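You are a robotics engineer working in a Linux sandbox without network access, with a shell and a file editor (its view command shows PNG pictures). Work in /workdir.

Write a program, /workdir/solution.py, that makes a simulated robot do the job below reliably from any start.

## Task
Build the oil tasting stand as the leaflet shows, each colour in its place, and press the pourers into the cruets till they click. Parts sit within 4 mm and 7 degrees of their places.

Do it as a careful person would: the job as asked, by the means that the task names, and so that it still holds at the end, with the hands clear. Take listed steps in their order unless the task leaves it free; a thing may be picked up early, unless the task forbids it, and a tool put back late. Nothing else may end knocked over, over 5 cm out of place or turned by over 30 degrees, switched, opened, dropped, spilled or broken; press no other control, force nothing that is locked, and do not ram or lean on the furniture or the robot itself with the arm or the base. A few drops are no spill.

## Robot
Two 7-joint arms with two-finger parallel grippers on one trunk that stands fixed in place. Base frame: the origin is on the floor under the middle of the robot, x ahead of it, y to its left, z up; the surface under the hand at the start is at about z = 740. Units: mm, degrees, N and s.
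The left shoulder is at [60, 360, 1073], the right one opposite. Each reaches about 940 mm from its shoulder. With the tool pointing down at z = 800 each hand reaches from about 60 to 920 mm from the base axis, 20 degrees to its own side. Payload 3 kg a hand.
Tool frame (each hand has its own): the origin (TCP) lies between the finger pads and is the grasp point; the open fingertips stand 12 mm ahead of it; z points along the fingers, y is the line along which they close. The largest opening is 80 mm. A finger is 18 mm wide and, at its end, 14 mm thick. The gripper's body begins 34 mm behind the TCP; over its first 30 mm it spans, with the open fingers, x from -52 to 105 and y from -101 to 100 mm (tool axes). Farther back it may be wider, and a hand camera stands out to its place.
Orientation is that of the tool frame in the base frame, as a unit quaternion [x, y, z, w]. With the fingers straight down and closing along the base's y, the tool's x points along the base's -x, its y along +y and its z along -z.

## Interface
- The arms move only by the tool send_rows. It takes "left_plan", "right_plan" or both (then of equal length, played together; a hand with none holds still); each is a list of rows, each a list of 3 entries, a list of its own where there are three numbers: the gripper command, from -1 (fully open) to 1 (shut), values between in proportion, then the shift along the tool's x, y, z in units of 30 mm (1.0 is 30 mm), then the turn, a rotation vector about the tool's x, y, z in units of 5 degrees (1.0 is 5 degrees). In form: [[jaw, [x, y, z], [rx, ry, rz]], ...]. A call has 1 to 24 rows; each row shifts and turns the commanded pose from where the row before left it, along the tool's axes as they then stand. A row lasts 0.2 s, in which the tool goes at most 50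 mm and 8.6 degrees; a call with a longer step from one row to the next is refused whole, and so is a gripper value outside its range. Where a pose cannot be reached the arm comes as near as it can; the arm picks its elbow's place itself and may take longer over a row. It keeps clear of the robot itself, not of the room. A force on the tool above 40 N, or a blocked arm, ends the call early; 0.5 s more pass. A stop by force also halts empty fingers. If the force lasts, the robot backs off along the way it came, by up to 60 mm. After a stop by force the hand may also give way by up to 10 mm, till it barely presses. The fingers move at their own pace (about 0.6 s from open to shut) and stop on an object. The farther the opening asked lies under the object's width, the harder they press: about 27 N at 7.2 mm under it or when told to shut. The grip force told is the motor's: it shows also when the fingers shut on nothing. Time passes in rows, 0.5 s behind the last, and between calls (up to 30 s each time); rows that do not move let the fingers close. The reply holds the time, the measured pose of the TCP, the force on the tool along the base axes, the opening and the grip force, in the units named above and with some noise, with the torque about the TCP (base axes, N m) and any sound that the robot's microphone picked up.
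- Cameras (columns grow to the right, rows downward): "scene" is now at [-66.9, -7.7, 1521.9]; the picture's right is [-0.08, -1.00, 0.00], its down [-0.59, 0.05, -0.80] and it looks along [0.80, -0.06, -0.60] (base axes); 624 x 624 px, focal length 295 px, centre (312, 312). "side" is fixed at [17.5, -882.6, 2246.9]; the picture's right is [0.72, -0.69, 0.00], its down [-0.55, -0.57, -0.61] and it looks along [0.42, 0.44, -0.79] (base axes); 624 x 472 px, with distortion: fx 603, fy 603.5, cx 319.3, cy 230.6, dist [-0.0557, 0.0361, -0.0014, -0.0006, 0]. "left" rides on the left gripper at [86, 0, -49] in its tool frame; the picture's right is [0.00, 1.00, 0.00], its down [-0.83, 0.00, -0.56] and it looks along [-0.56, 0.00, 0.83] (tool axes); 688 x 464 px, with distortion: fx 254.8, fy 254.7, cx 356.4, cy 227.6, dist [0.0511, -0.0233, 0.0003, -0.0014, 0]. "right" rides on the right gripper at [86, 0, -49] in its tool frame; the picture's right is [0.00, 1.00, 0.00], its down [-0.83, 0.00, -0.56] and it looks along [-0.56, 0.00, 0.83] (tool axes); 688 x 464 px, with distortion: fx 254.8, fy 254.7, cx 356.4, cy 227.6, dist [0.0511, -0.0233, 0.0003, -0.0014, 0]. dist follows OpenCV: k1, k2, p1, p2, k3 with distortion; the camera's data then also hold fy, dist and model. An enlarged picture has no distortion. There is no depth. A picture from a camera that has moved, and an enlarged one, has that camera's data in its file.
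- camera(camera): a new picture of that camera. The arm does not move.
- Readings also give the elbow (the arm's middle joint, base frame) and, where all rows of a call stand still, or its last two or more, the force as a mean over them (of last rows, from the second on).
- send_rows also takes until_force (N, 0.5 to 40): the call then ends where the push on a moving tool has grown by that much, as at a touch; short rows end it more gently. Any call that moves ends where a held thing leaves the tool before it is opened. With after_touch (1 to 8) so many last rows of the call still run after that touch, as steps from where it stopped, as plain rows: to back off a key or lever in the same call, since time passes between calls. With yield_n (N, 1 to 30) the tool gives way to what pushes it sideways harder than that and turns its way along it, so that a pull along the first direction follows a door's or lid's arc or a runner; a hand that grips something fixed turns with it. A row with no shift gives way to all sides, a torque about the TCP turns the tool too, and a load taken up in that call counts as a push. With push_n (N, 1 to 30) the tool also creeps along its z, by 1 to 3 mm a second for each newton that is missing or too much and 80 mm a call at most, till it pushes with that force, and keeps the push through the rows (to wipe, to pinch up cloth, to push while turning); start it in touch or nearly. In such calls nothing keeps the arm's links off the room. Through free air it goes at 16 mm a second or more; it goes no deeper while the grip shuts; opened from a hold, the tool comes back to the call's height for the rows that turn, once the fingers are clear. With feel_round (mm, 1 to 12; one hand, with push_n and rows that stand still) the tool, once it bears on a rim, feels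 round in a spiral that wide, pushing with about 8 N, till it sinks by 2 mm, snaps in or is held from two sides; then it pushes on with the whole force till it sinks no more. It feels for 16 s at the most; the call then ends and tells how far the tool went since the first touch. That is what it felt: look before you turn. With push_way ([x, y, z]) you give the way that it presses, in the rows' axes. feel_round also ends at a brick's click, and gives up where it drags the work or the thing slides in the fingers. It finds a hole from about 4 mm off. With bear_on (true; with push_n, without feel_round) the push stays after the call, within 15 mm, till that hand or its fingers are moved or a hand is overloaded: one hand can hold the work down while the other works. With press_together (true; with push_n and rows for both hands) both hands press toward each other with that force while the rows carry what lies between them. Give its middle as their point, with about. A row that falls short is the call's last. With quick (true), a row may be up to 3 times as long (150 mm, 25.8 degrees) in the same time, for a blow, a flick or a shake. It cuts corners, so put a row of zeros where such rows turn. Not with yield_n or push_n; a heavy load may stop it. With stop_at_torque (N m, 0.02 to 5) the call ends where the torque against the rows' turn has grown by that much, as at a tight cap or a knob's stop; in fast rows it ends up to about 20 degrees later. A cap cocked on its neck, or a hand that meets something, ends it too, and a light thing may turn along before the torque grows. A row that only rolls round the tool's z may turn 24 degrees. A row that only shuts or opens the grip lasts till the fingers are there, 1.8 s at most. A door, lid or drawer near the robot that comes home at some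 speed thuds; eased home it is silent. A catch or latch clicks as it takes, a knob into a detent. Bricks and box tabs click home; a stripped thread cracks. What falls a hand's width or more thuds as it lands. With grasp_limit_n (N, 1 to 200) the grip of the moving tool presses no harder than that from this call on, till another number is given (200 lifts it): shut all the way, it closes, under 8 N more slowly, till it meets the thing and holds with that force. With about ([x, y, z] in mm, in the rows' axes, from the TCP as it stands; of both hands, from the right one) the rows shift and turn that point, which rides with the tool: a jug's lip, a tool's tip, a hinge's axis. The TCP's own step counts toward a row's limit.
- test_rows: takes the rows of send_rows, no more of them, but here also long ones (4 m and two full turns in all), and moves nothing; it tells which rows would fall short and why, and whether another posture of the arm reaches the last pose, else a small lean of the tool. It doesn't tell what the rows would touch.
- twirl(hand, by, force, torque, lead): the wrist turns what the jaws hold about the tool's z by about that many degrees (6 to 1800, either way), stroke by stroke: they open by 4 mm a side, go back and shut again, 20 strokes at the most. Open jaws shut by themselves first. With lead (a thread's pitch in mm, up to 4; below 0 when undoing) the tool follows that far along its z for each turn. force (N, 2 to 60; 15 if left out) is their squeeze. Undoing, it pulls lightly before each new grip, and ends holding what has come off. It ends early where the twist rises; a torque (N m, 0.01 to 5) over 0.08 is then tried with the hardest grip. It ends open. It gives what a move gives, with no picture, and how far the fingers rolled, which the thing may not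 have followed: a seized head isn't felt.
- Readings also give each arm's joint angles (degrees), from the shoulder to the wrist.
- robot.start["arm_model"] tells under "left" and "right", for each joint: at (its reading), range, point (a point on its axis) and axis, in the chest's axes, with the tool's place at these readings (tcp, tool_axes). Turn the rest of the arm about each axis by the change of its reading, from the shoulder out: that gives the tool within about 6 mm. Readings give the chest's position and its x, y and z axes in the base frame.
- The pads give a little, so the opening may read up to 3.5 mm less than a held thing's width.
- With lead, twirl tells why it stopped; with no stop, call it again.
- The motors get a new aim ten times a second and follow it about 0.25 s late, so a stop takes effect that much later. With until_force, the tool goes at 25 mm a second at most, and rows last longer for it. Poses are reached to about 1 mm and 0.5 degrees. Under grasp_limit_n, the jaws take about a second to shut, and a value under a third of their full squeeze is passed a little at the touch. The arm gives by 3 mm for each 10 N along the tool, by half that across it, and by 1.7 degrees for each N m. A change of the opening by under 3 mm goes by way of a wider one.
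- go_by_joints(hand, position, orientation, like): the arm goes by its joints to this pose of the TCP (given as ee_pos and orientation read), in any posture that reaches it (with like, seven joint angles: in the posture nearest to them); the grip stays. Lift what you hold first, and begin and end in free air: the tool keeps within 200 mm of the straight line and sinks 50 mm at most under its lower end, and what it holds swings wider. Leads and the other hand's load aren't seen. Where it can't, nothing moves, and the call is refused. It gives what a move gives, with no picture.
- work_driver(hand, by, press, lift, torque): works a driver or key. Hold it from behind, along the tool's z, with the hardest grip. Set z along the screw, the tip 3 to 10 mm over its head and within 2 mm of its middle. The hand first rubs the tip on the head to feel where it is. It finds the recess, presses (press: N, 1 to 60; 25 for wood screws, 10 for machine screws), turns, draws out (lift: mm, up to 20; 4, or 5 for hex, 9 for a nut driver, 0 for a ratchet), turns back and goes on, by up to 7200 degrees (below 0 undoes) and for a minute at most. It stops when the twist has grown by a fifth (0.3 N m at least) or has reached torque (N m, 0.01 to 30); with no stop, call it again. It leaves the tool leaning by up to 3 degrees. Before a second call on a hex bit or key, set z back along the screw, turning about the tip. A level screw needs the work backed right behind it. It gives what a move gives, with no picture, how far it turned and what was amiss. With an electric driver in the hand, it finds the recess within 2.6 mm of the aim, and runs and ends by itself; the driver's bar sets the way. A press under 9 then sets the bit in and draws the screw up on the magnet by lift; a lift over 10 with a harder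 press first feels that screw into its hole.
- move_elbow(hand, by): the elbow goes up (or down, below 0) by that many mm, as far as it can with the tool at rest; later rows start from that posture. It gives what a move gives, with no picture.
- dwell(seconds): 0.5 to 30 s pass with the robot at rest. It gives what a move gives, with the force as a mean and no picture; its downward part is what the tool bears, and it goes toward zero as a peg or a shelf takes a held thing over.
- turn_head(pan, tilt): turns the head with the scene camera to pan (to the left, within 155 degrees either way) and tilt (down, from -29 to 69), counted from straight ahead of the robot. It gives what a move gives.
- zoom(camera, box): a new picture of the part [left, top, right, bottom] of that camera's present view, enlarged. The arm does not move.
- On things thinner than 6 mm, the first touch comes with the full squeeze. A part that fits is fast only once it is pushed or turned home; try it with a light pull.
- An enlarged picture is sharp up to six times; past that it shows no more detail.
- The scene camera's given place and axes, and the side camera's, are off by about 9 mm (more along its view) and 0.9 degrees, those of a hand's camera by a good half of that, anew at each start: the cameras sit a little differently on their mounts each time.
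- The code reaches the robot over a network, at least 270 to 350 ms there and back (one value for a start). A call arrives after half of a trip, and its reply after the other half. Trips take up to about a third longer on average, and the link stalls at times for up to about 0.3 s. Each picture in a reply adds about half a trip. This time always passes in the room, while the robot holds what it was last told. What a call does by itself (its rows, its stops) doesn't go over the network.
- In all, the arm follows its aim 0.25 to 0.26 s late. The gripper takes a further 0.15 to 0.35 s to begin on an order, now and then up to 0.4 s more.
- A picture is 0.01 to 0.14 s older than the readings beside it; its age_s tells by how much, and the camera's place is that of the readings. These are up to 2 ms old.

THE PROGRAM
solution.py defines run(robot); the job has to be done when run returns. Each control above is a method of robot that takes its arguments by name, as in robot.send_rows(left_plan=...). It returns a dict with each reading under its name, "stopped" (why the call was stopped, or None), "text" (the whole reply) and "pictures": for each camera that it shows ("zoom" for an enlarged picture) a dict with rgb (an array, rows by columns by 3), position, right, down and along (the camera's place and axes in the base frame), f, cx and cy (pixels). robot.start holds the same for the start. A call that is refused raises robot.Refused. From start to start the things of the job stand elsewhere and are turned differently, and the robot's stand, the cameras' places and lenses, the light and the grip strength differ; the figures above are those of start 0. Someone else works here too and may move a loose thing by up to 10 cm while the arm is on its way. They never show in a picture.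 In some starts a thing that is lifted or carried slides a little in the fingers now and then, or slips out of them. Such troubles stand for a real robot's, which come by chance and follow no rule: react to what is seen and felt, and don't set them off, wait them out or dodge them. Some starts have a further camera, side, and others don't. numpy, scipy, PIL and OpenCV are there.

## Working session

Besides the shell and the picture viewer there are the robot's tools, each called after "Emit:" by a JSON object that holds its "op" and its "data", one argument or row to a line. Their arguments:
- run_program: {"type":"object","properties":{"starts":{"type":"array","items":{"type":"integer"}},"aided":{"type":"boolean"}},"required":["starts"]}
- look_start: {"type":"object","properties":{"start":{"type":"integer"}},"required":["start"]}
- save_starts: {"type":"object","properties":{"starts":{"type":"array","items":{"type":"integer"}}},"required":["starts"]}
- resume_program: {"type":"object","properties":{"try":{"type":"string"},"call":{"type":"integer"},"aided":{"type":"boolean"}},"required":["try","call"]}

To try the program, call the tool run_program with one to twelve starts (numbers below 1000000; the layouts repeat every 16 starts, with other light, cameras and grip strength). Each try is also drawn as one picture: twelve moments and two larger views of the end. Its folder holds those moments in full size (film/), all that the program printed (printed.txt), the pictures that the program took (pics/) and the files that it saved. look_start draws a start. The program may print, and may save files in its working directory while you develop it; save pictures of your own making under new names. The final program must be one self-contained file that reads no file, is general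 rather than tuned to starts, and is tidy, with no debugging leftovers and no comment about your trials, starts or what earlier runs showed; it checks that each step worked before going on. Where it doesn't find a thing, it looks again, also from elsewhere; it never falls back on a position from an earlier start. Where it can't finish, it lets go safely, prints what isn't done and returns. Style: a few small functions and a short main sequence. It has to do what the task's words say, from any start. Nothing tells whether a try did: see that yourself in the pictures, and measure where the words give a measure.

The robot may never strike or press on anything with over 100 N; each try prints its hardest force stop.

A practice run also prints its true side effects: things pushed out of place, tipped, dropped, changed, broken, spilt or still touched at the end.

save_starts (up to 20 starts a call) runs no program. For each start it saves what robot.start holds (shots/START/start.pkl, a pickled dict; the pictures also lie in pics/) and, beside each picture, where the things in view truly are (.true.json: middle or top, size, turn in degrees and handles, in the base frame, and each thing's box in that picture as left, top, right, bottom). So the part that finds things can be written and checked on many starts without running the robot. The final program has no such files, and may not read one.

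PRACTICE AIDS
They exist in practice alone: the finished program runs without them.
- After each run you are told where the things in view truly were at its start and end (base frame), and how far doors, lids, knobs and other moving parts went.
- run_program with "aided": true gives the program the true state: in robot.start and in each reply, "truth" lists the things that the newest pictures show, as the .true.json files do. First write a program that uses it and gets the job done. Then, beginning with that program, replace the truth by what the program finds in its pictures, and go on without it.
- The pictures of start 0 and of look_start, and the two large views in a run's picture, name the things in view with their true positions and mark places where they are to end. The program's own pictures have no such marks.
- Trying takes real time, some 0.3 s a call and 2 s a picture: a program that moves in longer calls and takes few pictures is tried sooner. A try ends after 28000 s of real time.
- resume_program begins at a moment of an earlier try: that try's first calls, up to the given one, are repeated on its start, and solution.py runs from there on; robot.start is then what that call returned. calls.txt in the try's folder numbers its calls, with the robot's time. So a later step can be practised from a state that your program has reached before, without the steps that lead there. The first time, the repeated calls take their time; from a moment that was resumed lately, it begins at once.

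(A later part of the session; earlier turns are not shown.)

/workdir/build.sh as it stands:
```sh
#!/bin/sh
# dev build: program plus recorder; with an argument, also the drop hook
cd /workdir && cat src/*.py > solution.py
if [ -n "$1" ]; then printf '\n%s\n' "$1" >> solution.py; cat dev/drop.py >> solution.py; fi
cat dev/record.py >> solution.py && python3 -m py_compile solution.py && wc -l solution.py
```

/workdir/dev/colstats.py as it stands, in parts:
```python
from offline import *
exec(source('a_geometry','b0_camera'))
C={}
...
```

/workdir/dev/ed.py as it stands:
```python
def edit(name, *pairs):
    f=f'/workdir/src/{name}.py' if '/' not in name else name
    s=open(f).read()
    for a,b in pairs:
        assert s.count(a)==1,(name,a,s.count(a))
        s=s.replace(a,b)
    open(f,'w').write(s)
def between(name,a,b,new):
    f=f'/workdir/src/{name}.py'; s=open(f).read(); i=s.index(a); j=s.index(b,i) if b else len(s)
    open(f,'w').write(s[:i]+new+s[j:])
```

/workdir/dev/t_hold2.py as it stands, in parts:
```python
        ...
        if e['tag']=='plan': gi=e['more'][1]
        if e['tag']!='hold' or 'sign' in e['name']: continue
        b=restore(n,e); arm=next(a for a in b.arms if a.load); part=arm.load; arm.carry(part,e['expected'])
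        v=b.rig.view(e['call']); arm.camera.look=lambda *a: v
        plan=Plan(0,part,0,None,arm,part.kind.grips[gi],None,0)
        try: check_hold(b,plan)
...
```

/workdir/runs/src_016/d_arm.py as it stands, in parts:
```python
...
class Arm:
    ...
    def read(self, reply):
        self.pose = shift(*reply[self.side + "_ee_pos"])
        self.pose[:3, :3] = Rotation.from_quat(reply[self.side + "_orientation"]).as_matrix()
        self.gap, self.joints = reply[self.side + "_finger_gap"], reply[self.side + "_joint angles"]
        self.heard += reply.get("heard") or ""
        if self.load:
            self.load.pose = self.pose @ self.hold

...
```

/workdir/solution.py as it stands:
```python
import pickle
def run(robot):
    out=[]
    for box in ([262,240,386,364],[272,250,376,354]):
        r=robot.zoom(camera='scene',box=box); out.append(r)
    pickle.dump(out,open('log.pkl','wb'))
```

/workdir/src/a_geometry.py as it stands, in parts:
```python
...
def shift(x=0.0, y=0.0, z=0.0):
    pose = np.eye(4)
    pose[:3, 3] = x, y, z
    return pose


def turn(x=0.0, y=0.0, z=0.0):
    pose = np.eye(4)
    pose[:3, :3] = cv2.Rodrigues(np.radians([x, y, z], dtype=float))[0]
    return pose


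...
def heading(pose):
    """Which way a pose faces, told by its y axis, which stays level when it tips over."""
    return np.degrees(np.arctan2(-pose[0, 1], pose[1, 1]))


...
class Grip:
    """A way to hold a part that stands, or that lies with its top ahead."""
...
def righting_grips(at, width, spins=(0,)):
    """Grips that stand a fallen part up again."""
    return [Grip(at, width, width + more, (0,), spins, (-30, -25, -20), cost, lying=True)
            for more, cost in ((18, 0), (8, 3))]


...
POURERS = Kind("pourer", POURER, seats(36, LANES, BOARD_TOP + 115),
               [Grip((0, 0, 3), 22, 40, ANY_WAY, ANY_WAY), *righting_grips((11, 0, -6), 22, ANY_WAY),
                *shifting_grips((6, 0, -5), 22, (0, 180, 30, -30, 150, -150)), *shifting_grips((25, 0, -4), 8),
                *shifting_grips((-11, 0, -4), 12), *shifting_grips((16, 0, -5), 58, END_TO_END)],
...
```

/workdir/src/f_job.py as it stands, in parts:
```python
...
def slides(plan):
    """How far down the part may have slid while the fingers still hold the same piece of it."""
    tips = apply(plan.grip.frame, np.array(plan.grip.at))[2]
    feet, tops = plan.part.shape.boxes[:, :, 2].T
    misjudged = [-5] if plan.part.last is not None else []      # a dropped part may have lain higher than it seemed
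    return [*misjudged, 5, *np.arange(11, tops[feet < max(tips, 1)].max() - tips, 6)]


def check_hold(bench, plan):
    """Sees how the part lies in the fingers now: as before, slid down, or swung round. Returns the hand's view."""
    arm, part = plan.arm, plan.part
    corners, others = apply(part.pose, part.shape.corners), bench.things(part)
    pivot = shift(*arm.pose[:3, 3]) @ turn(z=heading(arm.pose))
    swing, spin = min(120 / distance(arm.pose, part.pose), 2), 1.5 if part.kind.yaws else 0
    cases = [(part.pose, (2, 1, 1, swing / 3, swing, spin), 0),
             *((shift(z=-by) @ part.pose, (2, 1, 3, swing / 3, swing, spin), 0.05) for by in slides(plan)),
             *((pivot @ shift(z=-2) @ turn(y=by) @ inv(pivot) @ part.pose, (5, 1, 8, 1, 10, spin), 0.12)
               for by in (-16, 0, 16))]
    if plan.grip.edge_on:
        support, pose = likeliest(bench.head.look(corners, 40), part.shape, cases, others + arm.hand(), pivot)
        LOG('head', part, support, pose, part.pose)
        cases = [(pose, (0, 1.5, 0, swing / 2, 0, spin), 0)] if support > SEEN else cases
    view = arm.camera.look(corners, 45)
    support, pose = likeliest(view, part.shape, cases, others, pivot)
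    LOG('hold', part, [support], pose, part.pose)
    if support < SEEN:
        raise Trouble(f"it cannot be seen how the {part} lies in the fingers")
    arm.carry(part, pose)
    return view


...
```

```bash
cd /workdir/dev && cat > /tmp/e1.py <<'EOF'
from ed import *
edit('a_geometry',
 ("[Grip((0, 0, 3), 22, 40, ANY_WAY, ANY_WAY), *righting_grips((11, 0, -6), 22, ANY_WAY),\n",
  "[Grip((0, 0, 3), 22, 40, ANY_WAY, ANY_WAY, range(0, 45, 5)), *righting_grips((11, 0, -6), 22, ANY_WAY),\n"))
edit('f_job',
 ("""    misjudged = [-5] if plan.part.last is not None else []      # a dropped part may have lain higher than it seemed
    return [*misjudged, 5, *np.arange(11, tops[feet < max(tips, 1)].max() - tips, 6)]
""", """    least = 0 if plan.part.last is None else -6             # a dropped part may have lain higher than it seemed
    return np.arange(least, max(tops[feet < max(tips, 1)].max() - tips, 7), 6)
"""),
 ("""    pivot = shift(*arm.pose[:3, 3]) @ turn(z=heading(arm.pose))
""", """    grasped, pivot = arm.pose @ inv(plan.hand), shift(*arm.pose[:3, 3]) @ turn(z=heading(arm.pose))
"""),
 ("shift(z=-by) @ part.pose, (2", "shift(z=-by) @ grasped, (2"),
 ("inv(pivot) @ part.pose, (5", "inv(pivot) @ grasped, (5"))
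EOF
PYTHONPATH=. python3 /tmp/e1.py; cd /workdir; python3 - <<'EOF'
s=open('dev/t_hold2.py').read()
s=s.replace("        if e['tag']!='hold' or","        if e['tag']=='down': first=True\n        if e['tag']!='hold' or")
s=s.replace("        v=b.rig.view","        if first: hand=inv(arm.hold); first=False\n        v=b.rig.view").replace("[gi],None,0)","[gi],hand,0)")
open('dev/t_hold2.py','w').write(s)
EOF
export OMP_NUM_THREADS=1 OPENBLAS_NUM_THREADS=1
(python3 dev/t_hold2.py 16 400 401 402 403 404 405 406 407 > /tmp/h1.txt 2>&1 &); python3 dev/t_hold2.py 16 408 409 410 411 > /tmp/h2.txt 2>&1; python3 dev/t_hold2.py 17 500 501 502 503 >> /tmp/h2.txt 2>&1; sleep 10; cat /tmp/h1.txt /tmp/h2.txt | grep -v checks; ./build.sh
```

```text
404 331 steel pourer (0.53) new-old (0.5 0.0 1.1) 0.5 new-expected (1.3 -0.2 1.6) new-true (0.0 0.0 0.0) None 1
404 365 steel pourer (0.51) new-old (0.9 -0.1 2.4) 1.3 new-expected (1.7 0.0 2.7) new-true (0.0 0.0 0.0) None 2
407 201 oak post (0.43) new-old (0.3 0.0 -1.6) 2.9 new-expected (-1.6 -1.2 -20.0) new-true (-2.9 0.2 3.1) 1 1
407 203 oak post (0.56) new-old (0.1 0.1 3.2) 1.4 new-expected (2.5 0.7 -3.4) new-true (-2.2 -0.3 1.2) 1 3
407 205 oak post (0.66) new-old (-0.0 0.0 -0.0) 0.0 new-expected (-0.0 0.2 -0.7) new-true (-2.4 0.3 -2.8) 1 1
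408 259 oak post (0.62) new-old (-0.0 -0.0 -0.0) 0.0 new-expected (0.3 -0.1 -3.6) new-true (0.2 -0.4 -4.6) 1 0
408 436 steel pourer (0.47) new-old (2.8 0.4 9.7) 3.8 new-expected (1.5 -0.5 5.0) new-true (0.0 0.0 0.0) None 1
408 438 steel pourer (0.41) new-old (0.9 0.5 13.8) 2.2 new-expected (2.9 0.5 7.3) new-true (0.0 0.0 0.0) None 3
408 440 steel pourer (0.46) new-old (0.3 0.7 14.6) 10.1 new-expected (2.9 1.1 14.4) new-true (0.0 0.0 0.0) None 10
411 253 oak rail (0.54) new-old (-0.7 -1.7 -5.3) 2.1 new-expected (0.9 -0.6 -5.6) new-true (-0.9 -0.0 1.5) 2 2
500 183 oak post (0.59) new-old (-0.0 0.0 -0.1) 0.0 new-expected (0.4 -0.4 -2.5) new-true (-0.5 0.1 -3.0) 0 0
500 201 oak post (0.66) new-old (-0.0 -0.0 -0.1) 0.1 new-expected (-0.1 -0.2 -3.4) new-true (-0.9 0.2 -3.7) 0 0
501 334 green cruet (0.52) new-old (1.2 -0.5 0.5) 1.0 new-expected (0.4 -0.0 1.0) new-true (-0.4 -0.1 -0.6) 0 0
503 213 oak post (0.40) new-old (-0.0 -0.0 -0.0) 0.0 new-expected (0.2 -0.5 -0.1) new-true (-0.4 -0.6 2.8) 2 0
1550 solution.py
```

Emit:
{"op": "run_program", "data": {
  "starts": [504,505,506,507,508,509,510,511,512,513,514,515],
  "aided": true
}}

```text
start 504: the program ran to its end; ended at 961 s after 499 calls; force stops 0; side effects: none; picture: runs/019_start504/film.png
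truly, at the start (base frame, mm): oak post middle [849.0, 195.0, 782.0], turned -80.0 degrees; oak post middle [903.0, -286.0, 782.0], turned -60.0 degrees; cruet rail middle [886.0, -42.0, 757.0], turned -91.0 degrees; lemon oil cruet middle [902.0, 272.0, 797.0], turned -93.0 degrees; dipping dish middle [764.0, -297.0, 755.0], turned -91.0 degrees; lemon tile middle [740.0, -465.0, 765.0], turned -90.0 degrees; basil oil cruet middle [694.0, 298.0, 797.0], turned -114.0 degrees; dipping dish middle [648.0, -284.0, 755.0], turned -116.0 degrees; basil tile middle [640.0, -465.0, 765.0], turned -90.0 degrees; chilli oil cruet middle [803.0, 255.0, 797.0], turned -60.0 degrees; dipping dish middle [777.0, -394.0, 755.0], turned -97.0 degrees; chilli tile middle [790.0, -465.0, 765.0], turned -90.0 degrees; garlic oil cruet middle [807.0, 398.0, 797.0], turned -69.0 degrees; dipping dish middle [578.0, -413.0, 755.0], turned -102.0 degrees; garlic tile middle [690.0, -465.0, 765.0], turned -90.0 degrees; tasting sign middle [865.0, -385.0, 855.0], turned -90.0 degrees
truly, at the end (base frame, mm): oak post middle [755.0, 106.0, 792.0], turned -90.0 degrees; oak post middle [755.0, -206.0, 792.0], turned -90.0 degrees; cruet rail middle [754.0, -50.0, 821.0], turned -90.0 degrees; lemon oil cruet middle [754.0, 52.0, 821.0], turned -108.0 degrees; dipping dish middle [685.0, 52.0, 765.0], turned -61.0 degrees; lemon tile middle [639.0, 51.0, 770.0], turned -90.0 degrees; basil oil cruet middle [754.0, -16.0, 821.0], turned -129.0 degrees; dipping dish middle [685.0, -16.0, 765.0], turned -56.0 degrees; basil tile middle [639.0, -16.0, 770.0], turned -90.0 degrees; chilli oil cruet middle [755.0, -85.0, 821.0], turned -90.0 degrees; dipping dish middle [685.0, -84.0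, 765.0], turned -22.0 degrees; chilli tile middle [639.0, -85.0, 770.0], turned -90.0 degrees; garlic oil cruet middle [753.0, -153.0, 821.0], turned -114.0 degrees; dipping dish middle [686.0, -152.0, 765.0], turned -90.0 degrees; garlic tile middle [639.0, -153.0, 770.0], turned -90.0 degrees; tasting sign middle [870.0, -395.0, 856.0], turned -90.0 degrees
Trouble: the slate sign is not where it was.
Trouble: no sign can be found and reached.
Trouble: no sign can be found and reached.
Giving up: the sign step cannot be finished.
Not done: slate sign.
calls 500 robot time 960.5 cpu 220

start 505: the program ran to its end; ended at 915 s after 489 calls; force stops 0; side effects: none; picture: runs/019_start505/film.png
truly, at the start (base frame, mm): oak post middle [822.0, 173.0, 782.0], turned -70.0 degrees; oak post middle [876.0, -281.0, 782.0], turned -64.0 degrees; cruet rail middle [878.0, -65.0, 757.0], turned -89.0 degrees; lemon oil cruet middle [944.0, 203.0, 797.0], turned -68.0 degrees; dipping dish middle [578.0, -161.0, 755.0], turned -73.0 degrees; lemon tile middle [740.0, -465.0, 765.0], turned -90.0 degrees; basil oil cruet middle [682.0, 281.0, 797.0], turned -108.0 degrees; dipping dish middle [579.0, -250.0, 755.0], turned -92.0 degrees; basil tile middle [640.0, -465.0, 765.0], turned -90.0 degrees; chilli oil cruet middle [870.0, 263.0, 797.0], turned -73.0 degrees; dipping dish middle [810.0, -374.0, 755.0], turned -93.0 degrees; chilli tile middle [790.0, -465.0, 765.0], turned -90.0 degrees; garlic oil cruet middle [700.0, 362.0, 797.0], turned -65.0 degrees; dipping dish middle [615.0, -347.0, 755.0], turned -52.0 degrees; garlic tile middle [690.0, -465.0, 765.0], turned -90.0 degrees; tasting sign middle [865.0, -385.0, 855.0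], turned -90.0 degrees
truly, at the end (base frame, mm): oak post middle [757.0, 108.0, 792.0], turned -90.0 degrees; oak post middle [755.0, -204.0, 793.0], turned -90.0 degrees; cruet rail middle [757.0, -49.0, 821.0], turned -90.0 degrees; lemon oil cruet middle [755.0, 53.0, 821.0], turned -82.0 degrees; dipping dish middle [686.0, 54.0, 765.0], turned -58.0 degrees; lemon tile middle [640.0, 54.0, 770.0], turned -91.0 degrees; basil oil cruet middle [757.0, -13.0, 821.0], turned -124.0 degrees; dipping dish middle [686.0, -13.0, 765.0], turned -78.0 degrees; basil tile middle [640.0, -13.0, 770.0], turned -90.0 degrees; chilli oil cruet middle [758.0, -82.0, 822.0], turned -88.0 degrees; dipping dish middle [686.0, -81.0, 765.0], turned -35.0 degrees; chilli tile middle [639.0, -82.0, 770.0], turned -91.0 degrees; garlic oil cruet middle [756.0, -149.0, 821.0], turned -107.0 degrees; dipping dish middle [686.0, -149.0, 765.0], turned -22.0 degrees; garlic tile middle [640.0, -150.0, 770.0], turned -90.0 degrees; tasting sign middle [799.0, -49.0, 860.0], turned -91.0 degrees
Trouble: the green dish is no longer in the fingers.
The stand is built.
calls 490 robot time 914.9 cpu 127

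start 506: the program ran to its end; ended at 853 s after 445 calls; force stops 0; side effects: none; picture: runs/019_start506/film.png
truly, at the start (base frame, mm): oak post middle [844.0, 186.0, 782.0], turned -75.0 degrees; oak post middle [825.0, -269.0, 782.0], turned -88.0 degrees; cruet rail middle [875.0, -50.0, 757.0], turned -90.0 degrees; lemon oil cruet middle [920.0, 263.0, 797.0], turned -91.0 degrees; dipping dish middle [739.0, -302.0, 755.0], turned -78.0 degrees; lemon tile middle [740.0, -465.0, 765.0], turned -90.0 degrees; basil oil cruet middle [753.0, 243.0, 797.0], turned -103.0 degrees; dipping dish middle [581.0, -196.0, 755.0], turned -80.0 degrees; basil tile middle [640.0, -465.0, 765.0], turned -90.0 degrees; chilli oil cruet middle [901.0, 336.0, 797.0], turned -118.0 degrees; dipping dish middle [617.0, -290.0, 755.0], turned -83.0 degrees; chilli tile middle [790.0, -465.0, 765.0], turned -90.0 degrees; garlic oil cruet middle [635.0, 399.0, 797.0], turned -99.0 degrees; dipping dish middle [610.0, -375.0, 755.0], turned -98.0 degrees; garlic tile middle [690.0, -465.0, 765.0], turned -90.0 degrees; tasting sign middle [865.0, -385.0, 855.0], turned -90.0 degrees
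truly, at the end (base frame, mm): oak post middle [757.0, 107.0, 793.0], turned -90.0 degrees; oak post middle [757.0, -205.0, 793.0], turned -90.0 degrees; cruet rail middle [759.0, -49.0, 821.0], turned -90.0 degrees; lemon oil cruet middle [760.0, 52.0, 821.0], turned -106.0 degrees; dipping dish middle [686.0, 52.0, 765.0], turned -45.0 degrees; lemon tile middle [640.0, 53.0, 770.0], turned -90.0 degrees; basil oil cruet middle [759.0, -15.0, 821.0], turned -119.0 degrees; dipping dish middle [686.0, -15.0, 765.0], turned -49.0 degrees; basil tile middle [639.0, -16.0, 770.0], turned -90.0 degrees; chilli oil cruet middle [759.0, -83.0, 821.0], turned -163.0 degrees; dipping dish middle [685.0, -84.0, 765.0], turned -58.0 degrees; chilli tile middle [639.0, -83.0, 770.0], turned -90.0 degrees; garlic oil cruet middle [758.0, -151.0, 821.0], turned -144.0 degrees; dipping dish middle [687.0, -151.0, 765.0], turned -83.0 degrees; garlic tile middle [639.0, -152.0, 770.0], turned -90.0 degrees; tasting sign middle [799.0, -49.0, 860.0], turned -90.0 degrees
The stand is built.
calls 446 robot time 852.3 cpu 111

start 507: the program ran to its end; ended at 862 s after 456 calls; force stops 0; side effects: none; picture: runs/019_start507/film.png
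truly, at the start (base frame, mm): oak post middle [852.0, 200.0, 782.0], turned -61.0 degrees; oak post middle [897.0, -264.0, 782.0], turned -104.0 degrees; cruet rail middle [887.0, -50.0, 757.0], turned -83.0 degrees; lemon oil cruet middle [847.0, 278.0, 797.0], turned -64.0 degrees; dipping dish middle [788.0, -315.0, 755.0], turned -103.0 degrees; lemon tile middle [740.0, -465.0, 765.0], turned -90.0 degrees; basil oil cruet middle [744.0, 281.0, 797.0], turned -82.0 degrees; dipping dish middle [583.0, -203.0, 755.0], turned -89.0 degrees; basil tile middle [640.0, -465.0, 765.0], turned -90.0 degrees; chilli oil cruet middle [877.0, 394.0, 797.0], turned -79.0 degrees; dipping dish middle [716.0, -394.0, 755.0], turned -121.0 degrees; chilli tile middle [790.0, -465.0, 765.0], turned -90.0 degrees; garlic oil cruet middle [761.0, 371.0, 797.0], turned -72.0 degrees; dipping dish middle [648.0, -308.0, 755.0], turned -122.0 degrees; garlic tile middle [690.0, -465.0, 765.0], turned -90.0 degrees; tasting sign middle [865.0, -385.0, 855.0], turned -90.0 degrees
truly, at the end (base frame, mm): oak post middle [758.0, 104.0, 793.0], turned -90.0 degrees; oak post middle [757.0, -208.0, 793.0], turned -90.0 degrees; cruet rail middle [759.0, -52.0, 821.0], turned -90.0 degrees; lemon oil cruet middle [760.0, 50.0, 821.0], turned -80.0 degrees; dipping dish middle [686.0, 50.0, 765.0], turned -73.0 degrees; lemon tile middle [640.0, 50.0, 770.0], turned -90.0 degrees; basil oil cruet middle [760.0, -18.0, 821.0], turned -98.0 degrees; dipping dish middle [687.0, -19.0, 765.0], turned -59.0 degrees; basil tile middle [640.0, -18.0, 770.0], turned -90.0 degrees; chilli oil cruet middle [758.0, -85.0, 821.0], turned -125.0 degrees; dipping dish middle [687.0, -86.0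, 765.0], turned -15.0 degrees; chilli tile middle [641.0, -86.0, 770.0], turned -90.0 degrees; garlic oil cruet middle [759.0, -155.0, 821.0], turned -117.0 degrees; dipping dish middle [686.0, -155.0, 765.0], turned -107.0 degrees; garlic tile middle [640.0, -153.0, 770.0], turned -90.0 degrees; tasting sign middle [799.0, -53.0, 860.0], turned -90.0 degrees
The stand is built.
calls 457 robot time 861.5 cpu 108

start 508: the program ran to its end; ended at 851 s after 444 calls; force stops 0; side effects: none; picture: runs/019_start508/film.png
truly, at the start (base frame, mm): oak post middle [728.0, 256.0, 782.0], turned -125.0 degrees; oak post middle [902.0, -252.0, 782.0], turned -52.0 degrees; cruet rail middle [874.0, -40.0, 757.0], turned -94.0 degrees; lemon oil cruet middle [929.0, 293.0, 797.0], turned -98.0 degrees; dipping dish middle [781.0, -278.0, 755.0], turned -77.0 degrees; lemon tile middle [740.0, -465.0, 765.0], turned -90.0 degrees; basil oil cruet middle [828.0, 290.0, 797.0], turned -115.0 degrees; dipping dish middle [642.0, -284.0, 755.0], turned -71.0 degrees; basil tile middle [640.0, -465.0, 765.0], turned -90.0 degrees; chilli oil cruet middle [907.0, 368.0, 797.0], turned -78.0 degrees; dipping dish middle [789.0, -357.0, 755.0], turned -93.0 degrees; chilli tile middle [790.0, -465.0, 765.0], turned -90.0 degrees; garlic oil cruet middle [637.0, 306.0, 797.0], turned -62.0 degrees; dipping dish middle [679.0, -355.0, 755.0], turned -88.0 degrees; garlic tile middle [690.0, -465.0, 765.0], turned -90.0 degrees; tasting sign middle [865.0, -385.0, 855.0], turned -90.0 degrees
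truly, at the end (base frame, mm): oak post middle [755.0, 106.0, 792.0], turned -90.0 degrees; oak post middle [755.0, -206.0, 792.0], turned -90.0 degrees; cruet rail middle [755.0, -50.0, 821.0], turned -90.0 degrees; lemon oil cruet middle [756.0, 51.0, 821.0], turned -114.0 degrees; dipping dish middle [685.0, 52.0, 765.0], turned -2.0 degrees; lemon tile middle [638.0, 52.0, 770.0], turned -90.0 degrees; basil oil cruet middle [755.0, -16.0, 821.0], turned -131.0 degrees; dipping dish middle [685.0, -16.0, 765.0], turned -11.0 degrees; basil tile middle [638.0, -16.0, 770.0], turned -90.0 degrees; chilli oil cruet middle [755.0, -85.0, 821.0], turned -123.0 degrees; dipping dish middle [685.0, -84.0, 765.0], turned -77.0 degrees; chilli tile middle [639.0, -84.0, 770.0], turned -90.0 degrees; garlic oil cruet middle [754.0, -151.0, 821.0], turned -91.0 degrees; dipping dish middle [685.0, -152.0, 765.0], turned -58.0 degrees; garlic tile middle [639.0, -153.0, 770.0], turned -90.0 degrees; tasting sign middle [798.0, -50.0, 860.0], turned -90.0 degrees
The stand is built.
calls 445 robot time 850.9 cpu 111

start 509: the program ran to its end; ended at 927 s after 502 calls; force stops 0; side effects: none; picture: runs/019_start509/film.png
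truly, at the start (base frame, mm): oak post middle [836.0, 222.0, 782.0], turned -115.0 degrees; oak post middle [890.0, -283.0, 782.0], turned -96.0 degrees; cruet rail middle [881.0, -44.0, 757.0], turned -86.0 degrees; lemon oil cruet middle [944.0, 206.0, 797.0], turned -86.0 degrees; dipping dish middle [786.0, -312.0, 755.0], turned -78.0 degrees; lemon tile middle [740.0, -465.0, 765.0], turned -90.0 degrees; basil oil cruet middle [684.0, 248.0, 797.0], turned -115.0 degrees; dipping dish middle [683.0, -294.0, 755.0], turned -104.0 degrees; basil tile middle [640.0, -465.0, 765.0], turned -90.0 degrees; chilli oil cruet middle [814.0, 281.0, 797.0], turned -77.0 degrees; dipping dish middle [583.0, -303.0, 755.0], turned -73.0 degrees; chilli tile middle [790.0, -465.0, 765.0], turned -90.0 degrees; garlic oil cruet middle [665.0, 371.0, 797.0], turned -82.0 degrees; dipping dish middle [706.0, -391.0, 755.0], turned -76.0 degrees; garlic tile middle [690.0, -465.0, 765.0], turned -90.0 degrees; tasting sign middle [865.0, -385.0, 855.0], turned -90.0 degrees
truly, at the end (base frame, mm): oak post middle [755.0, 103.0, 792.0], turned -90.0 degrees; oak post middle [754.0, -209.0, 792.0], turned -90.0 degrees; cruet rail middle [755.0, -53.0, 821.0], turned -90.0 degrees; lemon oil cruet middle [755.0, 48.0, 821.0], turned -102.0 degrees; dipping dish middle [685.0, 49.0, 765.0], turned -48.0 degrees; lemon tile middle [639.0, 50.0, 770.0], turned -90.0 degrees; basil oil cruet middle [755.0, -19.0, 821.0], turned -129.0 degrees; dipping dish middle [686.0, -18.0, 765.0], turned -75.0 degrees; basil tile middle [638.0, -19.0, 770.0], turned -90.0 degrees; chilli oil cruet middle [755.0, -88.0, 821.0], turned -102.0 degrees; dipping dish middle [685.0, -87.0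, 765.0], turned -44.0 degrees; chilli tile middle [638.0, -86.0, 770.0], turned -90.0 degrees; garlic oil cruet middle [754.0, -154.0, 821.0], turned -127.0 degrees; dipping dish middle [685.0, -155.0, 765.0], turned -15.0 degrees; garlic tile middle [638.0, -154.0, 770.0], turned -90.0 degrees; tasting sign middle [797.0, -52.0, 860.0], turned -90.0 degrees
The stand is built.
calls 503 robot time 927.1 cpu 111

start 510: the program ran to its end; ended at 931 s after 471 calls; force stops 0; side effects: none; picture: runs/019_start510/film.png
truly, at the start (base frame, mm): oak post middle [840.0, 202.0, 782.0], turned -89.0 degrees; oak post middle [820.0, -355.0, 782.0], turned -93.0 degrees; cruet rail middle [872.0, -61.0, 757.0], turned -89.0 degrees; lemon oil cruet middle [929.0, 295.0, 797.0], turned -62.0 degrees; dipping dish middle [743.0, -289.0, 755.0], turned -108.0 degrees; lemon tile middle [740.0, -465.0, 765.0], turned -90.0 degrees; basil oil cruet middle [754.0, 259.0, 797.0], turned -53.0 degrees; dipping dish middle [601.0, -291.0, 755.0], turned -89.0 degrees; basil tile middle [640.0, -465.0, 765.0], turned -90.0 degrees; chilli oil cruet middle [896.0, 387.0, 797.0], turned -76.0 degrees; dipping dish middle [731.0, -366.0, 755.0], turned -107.0 degrees; chilli tile middle [790.0, -465.0, 765.0], turned -90.0 degrees; garlic oil cruet middle [717.0, 338.0, 797.0], turned -104.0 degrees; dipping dish middle [597.0, -385.0, 755.0], turned -58.0 degrees; garlic tile middle [690.0, -465.0, 765.0], turned -90.0 degrees; tasting sign middle [865.0, -385.0, 855.0], turned -90.0 degrees
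truly, at the end (base frame, mm): oak post middle [756.0, 106.0, 792.0], turned -90.0 degrees; oak post middle [756.0, -206.0, 792.0], turned -90.0 degrees; cruet rail middle [756.0, -50.0, 821.0], turned -90.0 degrees; lemon oil cruet middle [757.0, 54.0, 821.0], turned -77.0 degrees; dipping dish middle [686.0, 51.0, 765.0], turned -63.0 degrees; lemon tile middle [640.0, 51.0, 770.0], turned -89.0 degrees; basil oil cruet middle [755.0, -17.0, 821.0], turned -67.0 degrees; dipping dish middle [686.0, -16.0, 765.0], turned -60.0 degrees; basil tile middle [639.0, -16.0, 770.0], turned -90.0 degrees; chilli oil cruet middle [755.0, -85.0, 821.0], turned -121.0 degrees; dipping dish middle [686.0, -85.0, 765.0], turned -34.0 degrees; chilli tile middle [640.0, -84.0, 770.0], turned -90.0 degrees; garlic oil cruet middle [756.0, -151.0, 821.0], turned -149.0 degrees; dipping dish middle [686.0, -152.0, 765.0], turned -43.0 degrees; garlic tile middle [639.0, -152.0, 770.0], turned -90.0 degrees; tasting sign middle [798.0, -51.0, 860.0], turned -90.0 degrees
Trouble: the red dish is no longer in the fingers.
The stand is built.
calls 472 robot time 931.2 cpu 114

start 511: the program ran to its end; ended at 999 s after 486 calls; force stops 0; side effects: none; picture: runs/019_start511/film.png
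truly, at the start (base frame, mm): oak post middle [800.0, 250.0, 782.0], turned -99.0 degrees; oak post middle [845.0, -287.0, 782.0], turned -114.0 degrees; cruet rail middle [881.0, -47.0, 757.0], turned -92.0 degrees; lemon oil cruet middle [859.0, 250.0, 797.0], turned -67.0 degrees; dipping dish middle [702.0, -306.0, 755.0], turned -98.0 degrees; lemon tile middle [740.0, -465.0, 765.0], turned -90.0 degrees; basil oil cruet middle [656.0, 247.0, 797.0], turned -89.0 degrees; dipping dish middle [605.0, -298.0, 755.0], turned -90.0 degrees; basil tile middle [640.0, -465.0, 765.0], turned -90.0 degrees; chilli oil cruet middle [877.0, 370.0, 797.0], turned -116.0 degrees; dipping dish middle [787.0, -395.0, 755.0], turned -102.0 degrees; chilli tile middle [790.0, -465.0, 765.0], turned -90.0 degrees; garlic oil cruet middle [696.0, 383.0, 797.0], turned -70.0 degrees; dipping dish middle [670.0, -382.0, 755.0], turned -109.0 degrees; garlic tile middle [690.0, -465.0, 765.0], turned -90.0 degrees; tasting sign middle [865.0, -385.0, 855.0], turned -90.0 degrees
truly, at the end (base frame, mm): oak post middle [757.0, 111.0, 792.0], turned -90.0 degrees; oak post middle [757.0, -201.0, 792.0], turned -90.0 degrees; cruet rail middle [758.0, -44.0, 821.0], turned -90.0 degrees; lemon oil cruet middle [757.0, 56.0, 821.0], turned -83.0 degrees; dipping dish middle [687.0, 57.0, 765.0], turned -69.0 degrees; lemon tile middle [641.0, 57.0, 770.0], turned -90.0 degrees; basil oil cruet middle [757.0, -11.0, 821.0], turned -101.0 degrees; dipping dish middle [688.0, -11.0, 765.0], turned -74.0 degrees; basil tile middle [641.0, -10.0, 770.0], turned -90.0 degrees; chilli oil cruet middle [757.0, -77.0, 821.0], turned -146.0 degrees; dipping dish middle [688.0, -79.0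, 765.0], turned -43.0 degrees; chilli tile middle [641.0, -78.0, 770.0], turned -90.0 degrees; garlic oil cruet middle [757.0, -147.0, 821.0], turned -115.0 degrees; dipping dish middle [688.0, -147.0, 765.0], turned -99.0 degrees; garlic tile middle [641.0, -147.0, 770.0], turned -89.0 degrees; tasting sign middle [800.0, -45.0, 860.0], turned -90.0 degrees
Trouble: the blue dish is no longer in the fingers.
The stand is built.
calls 487 robot time 998.5 cpu 122

start 512: the program ran to its end; ended at 942 s after 491 calls; force stops 0; side effects: none; picture: runs/019_start512/film.png
truly, at the start (base frame, mm): oak post middle [848.0, 141.0, 782.0], turned -98.0 degrees; oak post middle [883.0, -281.0, 782.0], turned -118.0 degrees; cruet rail middle [883.0, -76.0, 757.0], turned -92.0 degrees; lemon oil cruet middle [827.0, 255.0, 797.0], turned -85.0 degrees; dipping dish middle [695.0, -300.0, 755.0], turned -79.0 degrees; lemon tile middle [740.0, -465.0, 765.0], turned -90.0 degrees; basil oil cruet middle [668.0, 295.0, 797.0], turned -106.0 degrees; dipping dish middle [572.0, -210.0, 755.0], turned -115.0 degrees; basil tile middle [640.0, -465.0, 765.0], turned -90.0 degrees; chilli oil cruet middle [836.0, 407.0, 797.0], turned -83.0 degrees; dipping dish middle [766.0, -381.0, 755.0], turned -80.0 degrees; chilli tile middle [790.0, -465.0, 765.0], turned -90.0 degrees; garlic oil cruet middle [766.0, 386.0, 797.0], turned -90.0 degrees; dipping dish middle [609.0, -314.0, 755.0], turned -100.0 degrees; garlic tile middle [690.0, -465.0, 765.0], turned -90.0 degrees; tasting sign middle [865.0, -385.0, 855.0], turned -90.0 degrees
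truly, at the end (base frame, mm): oak post middle [756.0, 105.0, 793.0], turned -90.0 degrees; oak post middle [755.0, -207.0, 793.0], turned -90.0 degrees; cruet rail middle [756.0, -51.0, 821.0], turned -90.0 degrees; lemon oil cruet middle [758.0, 50.0, 822.0], turned -100.0 degrees; dipping dish middle [685.0, 52.0, 765.0], turned -48.0 degrees; lemon tile middle [639.0, 52.0, 770.0], turned -90.0 degrees; basil oil cruet middle [757.0, -18.0, 821.0], turned -121.0 degrees; dipping dish middle [685.0, -15.0, 765.0], turned -84.0 degrees; basil tile middle [639.0, -16.0, 770.0], turned -90.0 degrees; chilli oil cruet middle [756.0, -85.0, 821.0], turned -128.0 degrees; dipping dish middle [686.0, -84.0, 765.0], turned -20.0 degrees; chilli tile middle [639.0, -85.0, 770.0], turned -90.0 degrees; garlic oil cruet middle [755.0, -152.0, 821.0], turned -135.0 degrees; dipping dish middle [685.0, -153.0, 765.0], turned -101.0 degrees; garlic tile middle [638.0, -153.0, 770.0], turned -90.0 degrees; tasting sign middle [798.0, -50.0, 860.0], turned -90.0 degrees
Trouble: the blue tile is no longer in the fingers.
The stand is built.
calls 492 robot time 942.2 cpu 119

start 513: the program ran to its end; ended at 945 s after 476 calls; force stops 0; side effects: none; picture: runs/019_start513/film.png
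truly, at the start (base frame, mm): oak post middle [850.0, 165.0, 782.0], turned -103.0 degrees; oak post middle [878.0, -247.0, 782.0], turned -80.0 degrees; cruet rail middle [884.0, -43.0, 757.0], turned -90.0 degrees; lemon oil cruet middle [845.0, 260.0, 797.0], turned -126.0 degrees; dipping dish middle [725.0, -289.0, 755.0], turned -111.0 degrees; lemon tile middle [740.0, -465.0, 765.0], turned -90.0 degrees; basil oil cruet middle [678.0, 304.0, 797.0], turned -60.0 degrees; dipping dish middle [622.0, -294.0, 755.0], turned -72.0 degrees; basil tile middle [640.0, -465.0, 765.0], turned -90.0 degrees; chilli oil cruet middle [833.0, 365.0, 797.0], turned -77.0 degrees; dipping dish middle [727.0, -380.0, 755.0], turned -89.0 degrees; chilli tile middle [790.0, -465.0, 765.0], turned -90.0 degrees; garlic oil cruet middle [712.0, 412.0, 797.0], turned -67.0 degrees; dipping dish middle [639.0, -378.0, 755.0], turned -104.0 degrees; garlic tile middle [690.0, -465.0, 765.0], turned -90.0 degrees; tasting sign middle [865.0, -385.0, 855.0], turned -90.0 degrees
truly, at the end (base frame, mm): oak post middle [754.0, 106.0, 792.0], turned -90.0 degrees; oak post middle [754.0, -206.0, 792.0], turned -90.0 degrees; cruet rail middle [754.0, -51.0, 821.0], turned -90.0 degrees; lemon oil cruet middle [756.0, 52.0, 821.0], turned -131.0 degrees; dipping dish middle [684.0, 53.0, 765.0], turned -77.0 degrees; lemon tile middle [638.0, 53.0, 770.0], turned -90.0 degrees; basil oil cruet middle [755.0, -17.0, 821.0], turned -76.0 degrees; dipping dish middle [685.0, -16.0, 765.0], turned -42.0 degrees; basil tile middle [638.0, -16.0, 770.0], turned -90.0 degrees; chilli oil cruet middle [754.0, -85.0, 821.0], turned -123.0 degrees; dipping dish middle [684.0, -83.0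, 765.0], turned -29.0 degrees; chilli tile middle [638.0, -83.0, 770.0], turned -90.0 degrees; garlic oil cruet middle [755.0, -152.0, 821.0], turned -112.0 degrees; dipping dish middle [685.0, -152.0, 765.0], turned -73.0 degrees; garlic tile middle [638.0, -151.0, 770.0], turned -90.0 degrees; tasting sign middle [797.0, -49.0, 860.0], turned -91.0 degrees
The stand is built.
calls 477 robot time 945.2 cpu 110

start 514: the program ran to its end; ended at 968 s after 490 calls; force stops 0; side effects: none; picture: runs/019_start514/film.png
truly, at the start (base frame, mm): oak post middle [829.0, 190.0, 782.0], turned -76.0 degrees; oak post middle [831.0, -287.0, 782.0], turned -115.0 degrees; cruet rail middle [886.0, -80.0, 757.0], turned -92.0 degrees; lemon oil cruet middle [940.0, 288.0, 797.0], turned -96.0 degrees; dipping dish middle [741.0, -303.0, 755.0], turned -107.0 degrees; lemon tile middle [740.0, -465.0, 765.0], turned -90.0 degrees; basil oil cruet middle [821.0, 281.0, 797.0], turned -76.0 degrees; dipping dish middle [655.0, -304.0, 755.0], turned -120.0 degrees; basil tile middle [640.0, -465.0, 765.0], turned -90.0 degrees; chilli oil cruet middle [838.0, 389.0, 797.0], turned -118.0 degrees; dipping dish middle [801.0, -382.0, 755.0], turned -75.0 degrees; chilli tile middle [790.0, -465.0, 765.0], turned -90.0 degrees; garlic oil cruet middle [628.0, 255.0, 797.0], turned -102.0 degrees; dipping dish middle [608.0, -385.0, 755.0], turned -86.0 degrees; garlic tile middle [690.0, -465.0, 765.0], turned -90.0 degrees; tasting sign middle [865.0, -385.0, 855.0], turned -90.0 degrees
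truly, at the end (base frame, mm): oak post middle [755.0, 106.0, 792.0], turned -90.0 degrees; oak post middle [756.0, -206.0, 792.0], turned -90.0 degrees; cruet rail middle [756.0, -50.0, 821.0], turned -90.0 degrees; lemon oil cruet middle [756.0, 53.0, 822.0], turned -111.0 degrees; dipping dish middle [685.0, 52.0, 765.0], turned -76.0 degrees; lemon tile middle [639.0, 52.0, 770.0], turned -90.0 degrees; basil oil cruet middle [755.0, -17.0, 821.0], turned -90.0 degrees; dipping dish middle [685.0, -16.0, 765.0], turned -105.0 degrees; basil tile middle [639.0, -16.0, 770.0], turned -90.0 degrees; chilli oil cruet middle [756.0, -83.0, 821.0], turned -162.0 degrees; dipping dish middle [686.0, -84.0, 765.0], turned -53.0 degrees; chilli tile middle [640.0, -84.0, 770.0], turned -90.0 degrees; garlic oil cruet middle [755.0, -151.0, 821.0], turned -133.0 degrees; dipping dish middle [686.0, -151.0, 765.0], turned -58.0 degrees; garlic tile middle [640.0, -152.0, 770.0], turned -90.0 degrees; tasting sign middle [798.0, -50.0, 860.0], turned -90.0 degrees
The stand is built.
calls 491 robot time 967.7 cpu 122

start 515: the program ran to its end; ended at 921 s after 475 calls; force stops 0; side effects: none; picture: runs/019_start515/film.png
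truly, at the start (base frame, mm): oak post middle [837.0, 213.0, 782.0], turned -115.0 degrees; oak post middle [893.0, -275.0, 782.0], turned -108.0 degrees; cruet rail middle [892.0, -49.0, 757.0], turned -89.0 degrees; lemon oil cruet middle [921.0, 269.0, 797.0], turned -117.0 degrees; dipping dish middle [750.0, -303.0, 755.0], turned -61.0 degrees; lemon tile middle [740.0, -465.0, 765.0], turned -90.0 degrees; basil oil cruet middle [757.0, 285.0, 797.0], turned -103.0 degrees; dipping dish middle [662.0, -292.0, 755.0], turned -119.0 degrees; basil tile middle [640.0, -465.0, 765.0], turned -90.0 degrees; chilli oil cruet middle [833.0, 324.0, 797.0], turned -104.0 degrees; dipping dish middle [732.0, -397.0, 755.0], turned -112.0 degrees; chilli tile middle [790.0, -465.0, 765.0], turned -90.0 degrees; garlic oil cruet middle [674.0, 300.0, 797.0], turned -129.0 degrees; dipping dish middle [574.0, -385.0, 755.0], turned -119.0 degrees; garlic tile middle [690.0, -465.0, 765.0], turned -90.0 degrees; tasting sign middle [865.0, -385.0, 855.0], turned -90.0 degrees
truly, at the end (base frame, mm): oak post middle [760.0, 108.0, 793.0], turned -91.0 degrees; oak post middle [757.0, -205.0, 793.0], turned -91.0 degrees; cruet rail middle [759.0, -49.0, 821.0], turned -91.0 degrees; lemon oil cruet middle [762.0, 54.0, 821.0], turned -129.0 degrees; dipping dish middle [689.0, 54.0, 765.0], turned -32.0 degrees; lemon tile middle [643.0, 55.0, 770.0], turned -91.0 degrees; basil oil cruet middle [760.0, -16.0, 821.0], turned -119.0 degrees; dipping dish middle [688.0, -13.0, 765.0], turned -90.0 degrees; basil tile middle [642.0, -13.0, 770.0], turned -91.0 degrees; chilli oil cruet middle [759.0, -82.0, 821.0], turned -119.0 degrees; dipping dish middle [688.0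, -82.0, 765.0], turned 7.0 degrees; chilli tile middle [642.0, -82.0, 770.0], turned -91.0 degrees; garlic oil cruet middle [756.0, -151.0, 821.0], turned -160.0 degrees; dipping dish middle [687.0, -150.0, 765.0], turned -90.0 degrees; garlic tile middle [641.0, -149.0, 770.0], turned -90.0 degrees; tasting sign middle [801.0, -49.0, 860.0], turned -90.0 degrees
Trouble: the yellow cruet is no longer in the fingers.
The stand is built.
calls 476 robot time 920.5 cpu 111
```

```bash
cd /workdir; rm -f v/a.png; export OMP_NUM_THREADS=1 OPENBLAS_NUM_THREADS=1; python3 dev/notes.py "
for s in range(504,516): digest((19,s))
n=(19,504); L=load(n)
last=None
for i,l in enumerate(L):
    for t in l[2].get('truth',[]) if l[0] in('zoom','start','camera') else []:
        if 'sign' in t['name']:
            k=(t['centre'],t['tilt'],t['yaw'])
            if k!=last: print(i,k)
            last=k
tell(n,name='sign',tags=('search','plan','pre','fallen','trouble'))
tell(n,name='post',tags=('plan',))
cs=[e['call'] for e in notes(n) if e['tag']=='pre' and 'sign' in e['name']]
sheet([overlay(n,cs[0],'pre')],1,1.0)
"
```

```text
504 51:rtiR hold0.76(-1 0 -8)0 | 72:gtiR hold0.80(0 0 -5)1 | 92:ytiR hold0.75(-0 1 -5)1 | 110:bdiR pre0.56 | 264:oraR hold0.63(3 0 -1)14 | 335:gcrL hold0.57(-3 1 -0)1 | 474:ssiR pre0.21 TROUBLE TROUBLE TROUBLE
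505 35:btiR l13.4 f0.1 | 128:gdiR TROUBLE | 169:ydiR l8.8 f-0.2 | 261:oraR hold0.64(1 -0 -1)15 | 354:ycrL l1.8 | 404:spoR hold0.59(-0 -0 -2)4
506 127:rdiR l8.7 f0.1 | 163:ydiR hold0.79(-1 -1 -6)1 | 250:bcrL after0.62(3 -1)'' | 270:rcrL after0.63(3 -0)'' | 291:gcrL hold0.51(-2 0 0)1
507 148:gdiR l9.3 f0.9 after0.82(3 -2)'' | 167:ydiR host0.77(2 -2) l8.8 f0.5 | 257:bcrL after0.63(2 -1)'' | 319:ycrL l1.5 | 435:ssiR hold0.54(-0 2 -2)0
508 218:oraR hold0.66(3 -0 -0)14 | 424:ssiR hold0.56(0 -2 -2)0 after0.59(0 -3)''
509 38:btiR l14.5 f0.5 | 116:bdiR l8.9 f0.0 after0.83(-1 -3)'' | 136:rdiR l9.0 f-0.1 | 156:gdiR l11.0 f0.1 | 240:opoR l12.7 f-0.1 | 260:oraR hold0.64(6 0 -4)29 | 316:rcrL after0.60(3 -1)'' | 336:gcrL hold0.54(-3 1 -0)1 | 354:ycrL l1.5
510 89:ytiR l14.4 f0.0 after0.74(1 -2)'' | 126:rdiR TROUBLE | 200:opoR l2.5 y-0.1 | 218:opoL l11.7 f-1.9 | 238:oraR hold0.66(3 -0 -1)15 | 330:ycrL l1.5
511 32:btiR l14.3 f-0.0 after0.78(3 2)'' | 50:rtiR hold0.77(-0 0 -5)0 | 89:ytiR l15.6 f1.3 | 109:bdiR TROUBLE | 220:opoL l12.7 f0.2 after0.77(3 3)'' | 240:oraR hold0.66(2 1 3)14 host0.67(1 3) | 455:ssiR l12.1 f11.2 l11.1 f10.4 y-3.3
512 35:btiR TROUBLE | 93:gtiR hold0.76(3 0 -8)6 | 132:bdiR l9.0 f3.6 y2.6 | 240:opoL l13.4 f-0.6 | 258:oraR hold0.76(3 0 -1)8 | 351:ycrL host0.56(3 -1) | 469:ssiR hold0.57(1 3 -1)1
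513 35:btiR l13.6 f-0.1 | 55:rtiR l14.5 f0.3 | 75:gtiR l14.1 f-0.2 | 95:ytiR l13.8 f0.2 | 169:ydiR l8.5 f2.2 y1.0 | 188:opoR l11.9 f4.3 y3.5 | 245:oraR hold0.66(4 -0 -1)13 | 455:ssiR l10.0 f-2.5
514 96:ytiR l14.5 f0.5 | 116:bdiR l7.3 f1.8 after0.80(2 2)'' | 227:opoL l13.5 f-0.2 | 249:oraR hold0.70(3 0 0)8 | 347:ycrL l1.6 | 450:spoL hold0.52(-1 -0 -2)1
515 111:bdiR l8.9 f-0.2 after0.87(2 2)'' | 130:rdiR host0.85(2 3) | 183:opoR hold0.60(0 0 -5)1 | 222:oraR hold0.65(5 0 -2)13 | 312:ycrL TROUBLE
0 ([865.0, -385.0, 855.0], 0, -90.0)
240 ([870.0, -395.0, 856.0], 6, -90.0)
32 fallen slate sign (0.59)(862 -385 744) 0.0
32 search slate sign (0.59)(862 -385 744) 
474 plan slate sign (15.44)(862 -385 744) right 6 [ 20.  20. -88.] 0
478 fallen slate sign (0.21)(868 -385 744) 0
478 fallen slate sign (0.28)(891 -297 744) 0.08
478 pre slate sign (0.21) d(5.9 0.1 0.0) r(0.0 0.0 -11.9) vsT(-2.4 10.0 4.5) tilt6 
488 fallen slate sign (0.22)(866 -394 744) 0
488 fallen slate sign (0.31)(875 -404 744) 0.08
488 pre slate sign (0.23) d(13.3 -18.6 0.0) r(0.0 0.0 -1.5) vsT(5.0 -8.7 4.5) tilt6 
488 fallen slate sign (0.31)(875 -404 744) 0.0
488 fallen slate sign (0.14)(791 -51 749) 0.0
488 fallen slate sign (0.32)(880 -402 739) 0.03
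488 fallen slate sign (0.28)(869 -397 763) 0.03
488 fallen slate sign  0.03
488 fallen slate sign (0.19)(716 -64 785) 0.03
488 fallen slate sign (0.28)(788 -32 830) 0.03
488 fallen slate sign  0.03
488 fallen slate sign (0.48)(874 -390 741) 0.1
488 fallen slate sign (0.31)(869 -395 763) 0.1
488 fallen slate sign  0.1
488 fallen slate sign (0.19)(706 -61 785) 0.1
488 fallen slate sign (0.27)(787 -253 835) 0.1
488 fallen slate sign  0.1
488 search slate sign (0.38)(874 -390 741) 
498 fallen slate sign (0.61)(874 -390 741) 0
498 pre slate sign (0.61) d(0.0 -0.0 0.0) r(0.0 0.0 0.0) vsT(4.2 4.6 0.6) tilt6 
194 plan oak post (11.43) d(34.8 35.0 0.0) r(0.0 0.0 -8.9) left 1 [ 14. -54.  28.] 0
213 plan oak post (1.68)(815 160 739) left 0 [ -0. -30.  -0.] 0
230 plan oak post (16.98) d(18.5 0.0 0.0) r(0.0 0.0 41.5) right 1 [-22. -52. -41.] 0
247 plan oak post (1.51)(885 -287 739) right 0 [ -0. -50.  -0.] 0
```

View /workdir/v/a.png

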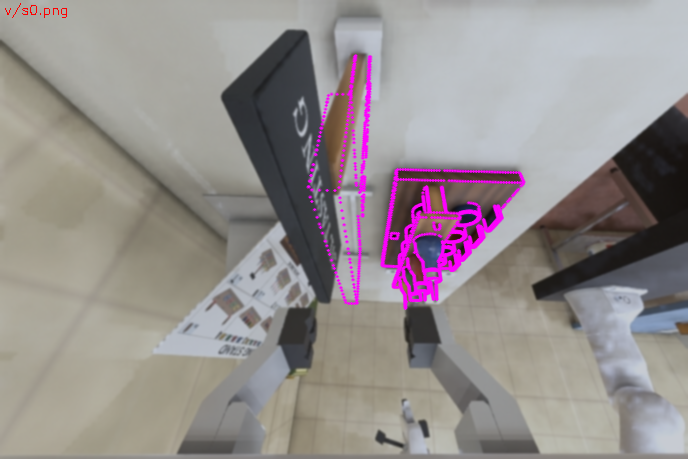

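```bash
cd /workdir; rm -f v/a.png; export OMP_NUM_THREADS=1 OPENBLAS_NUM_THREADS=1; python3 dev/notes.py "
n=(19,504); L=load(n)
calls(n,230,246)
for i in range(225,250):
    if L[i][0]=='zoom': print(i,[(t['centre'],t['tilt']) for t in L[i][2]['truth'] if 'sign' in t['name']])
e=note_at(n,230,'plan'); b=restore(n,e); arm=b.arms[1]; sign=b.parts[-1]; pts=apply(shift(865,-385,745),SIGN.skin)
for i in range(230,256):
    r=L[i][2]
    if 'right_ee_pos' in r:
        arm.read(r); p=apply(inv(arm.pose),pts)
        d=[box_distances(bx[None],p) for bx in HAND_BOXES]; k=int(np.argmin([x.min() for x in d]))
        w=cdist(wrist_balls(arm,arm.pose),p)-WRIST_RADIUS
        print(i,'box',k,round(d[k].min(),1),p[d[k].argmin()].round(),'wrist',w.min().round(1),p[w.min(0).argmin()].round(),r['right_joint angles'],r['right_elbow'])
"; ls runs/019_start504/film; cat dev/t_wrist.py | head -40
```

```text
00_0s.png
01_24s.png
02_69s.png
03_119s.png
04_170s.png
05_218s.png
06_308s.png
07_384s.png
08_541s.png
09_667s.png
10_873s.png
11_961s.png
from notes import *
def model(S,pose):
    E=S
    for _ in range(3):
        loc=apply(inv(pose),E); phi=np.degrees(np.arctan2(loc[1],loc[0]))
        W=apply(pose@turn(z=phi),np.array([88,0,-207.]))-S; d=np.linalg.norm(W)
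        el=np.arcsin(W[2]/d)+np.arccos(np.clip((326.6**2+d*d-392.8**2)/(2*326.6*d),-1,1))
        E=S+326.6*np.r_[np.cos(el)*unit(W[:2]),np.sin(el)]
    return phi,np.hypot(*loc[:2]),90-14.6-np.degrees(el),d
rows=[]
for n in [(13,s) for s in (200,201,130,129)]+[(12,s) for s in (100,101,102,103,106,107)]+[(14,0)]:
    for l in load(n):
        for side in('left','right'):
            if side+'_plan' in l[1] and side+'_ee_pos' in l[2]:
                r=l[2]; p=shift(*r[side+'_ee_pos']); p[:3,:3]=Rotation.from_quat(r[side+'_orientation']).as_matrix(); o=1 if side=='left' else -1
                S=np.array([60,360*o,1073.]); J=r[side+'_joint angles']; loc=apply(inv(p),S)
                phi,off,j2,d=model(S,p)
                rows.append((o,J[6],o*phi,off,J[1],j2,o*np.degrees(np.arctan2(loc[1],loc[0])),p[2,3],180-lean(p),J[5],n[0]))
R=np.array(rows); R=R[(R[:,7]<960)]
for sg in (1,-1): print(sg,np.median(np.abs(wrap(R[:,1]-sg*R[:,2]))))
sg=1 if np.median(np.abs(wrap(R[:,1]-R[:,2])))<np.median(np.abs(wrap(R[:,1]+R[:,2]))) else -1
for lo,hi in ((0,60),(60,120),(120,180),(180,250),(250,330),(330,600)):
    m=(R[:,3]>=lo)&(R[:,3]<hi)
    if m.any(): print(lo,hi,m.sum(),'elbow model',np.percentile(wrap(R[m,1]-sg*R[m,2]),[2,10,50,90,98]).round(),'shoulder model',np.percentile(wrap(R[m,1]-sg*R[m,6]),[2,10,50,90,98]).round(),'j6',np.percentile(R[m,9],[2,50,98]).round(),'pitch',np.percentile(R[m,8],[2,50,98]).round())
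print('j2',np.percentile(R[:,4]-R[:,5],[2,10,50,90,98]).round())Traceback (most recent call last):
  File "/workdir/dev/notes.py", line 65, in <module>
    if __name__=='__main__': exec(sys.argv[1])
                             ~~~~^^^^^^^^^^^^^
  File "<string>", line 3, in <module>
  File "/workdir/lg.py", line 20, in calls
    s=s[0]; line+=f"{s[0]} n={len(kw[s+'_plan'])} {r[s+'_ee_pos']} F{r.get(s+'_mean force',r[s+'_force'])} g{r[s+'_finger_gap']} {(r['stopped'] or '')[:70]} {[v for k,v in r.items() if 'sound' in k or 'heard' in k or 'touch' in k] or ''}"
                                                   ~^^^^^^^^^^^^^
KeyError: 'right_ee_pos'
```

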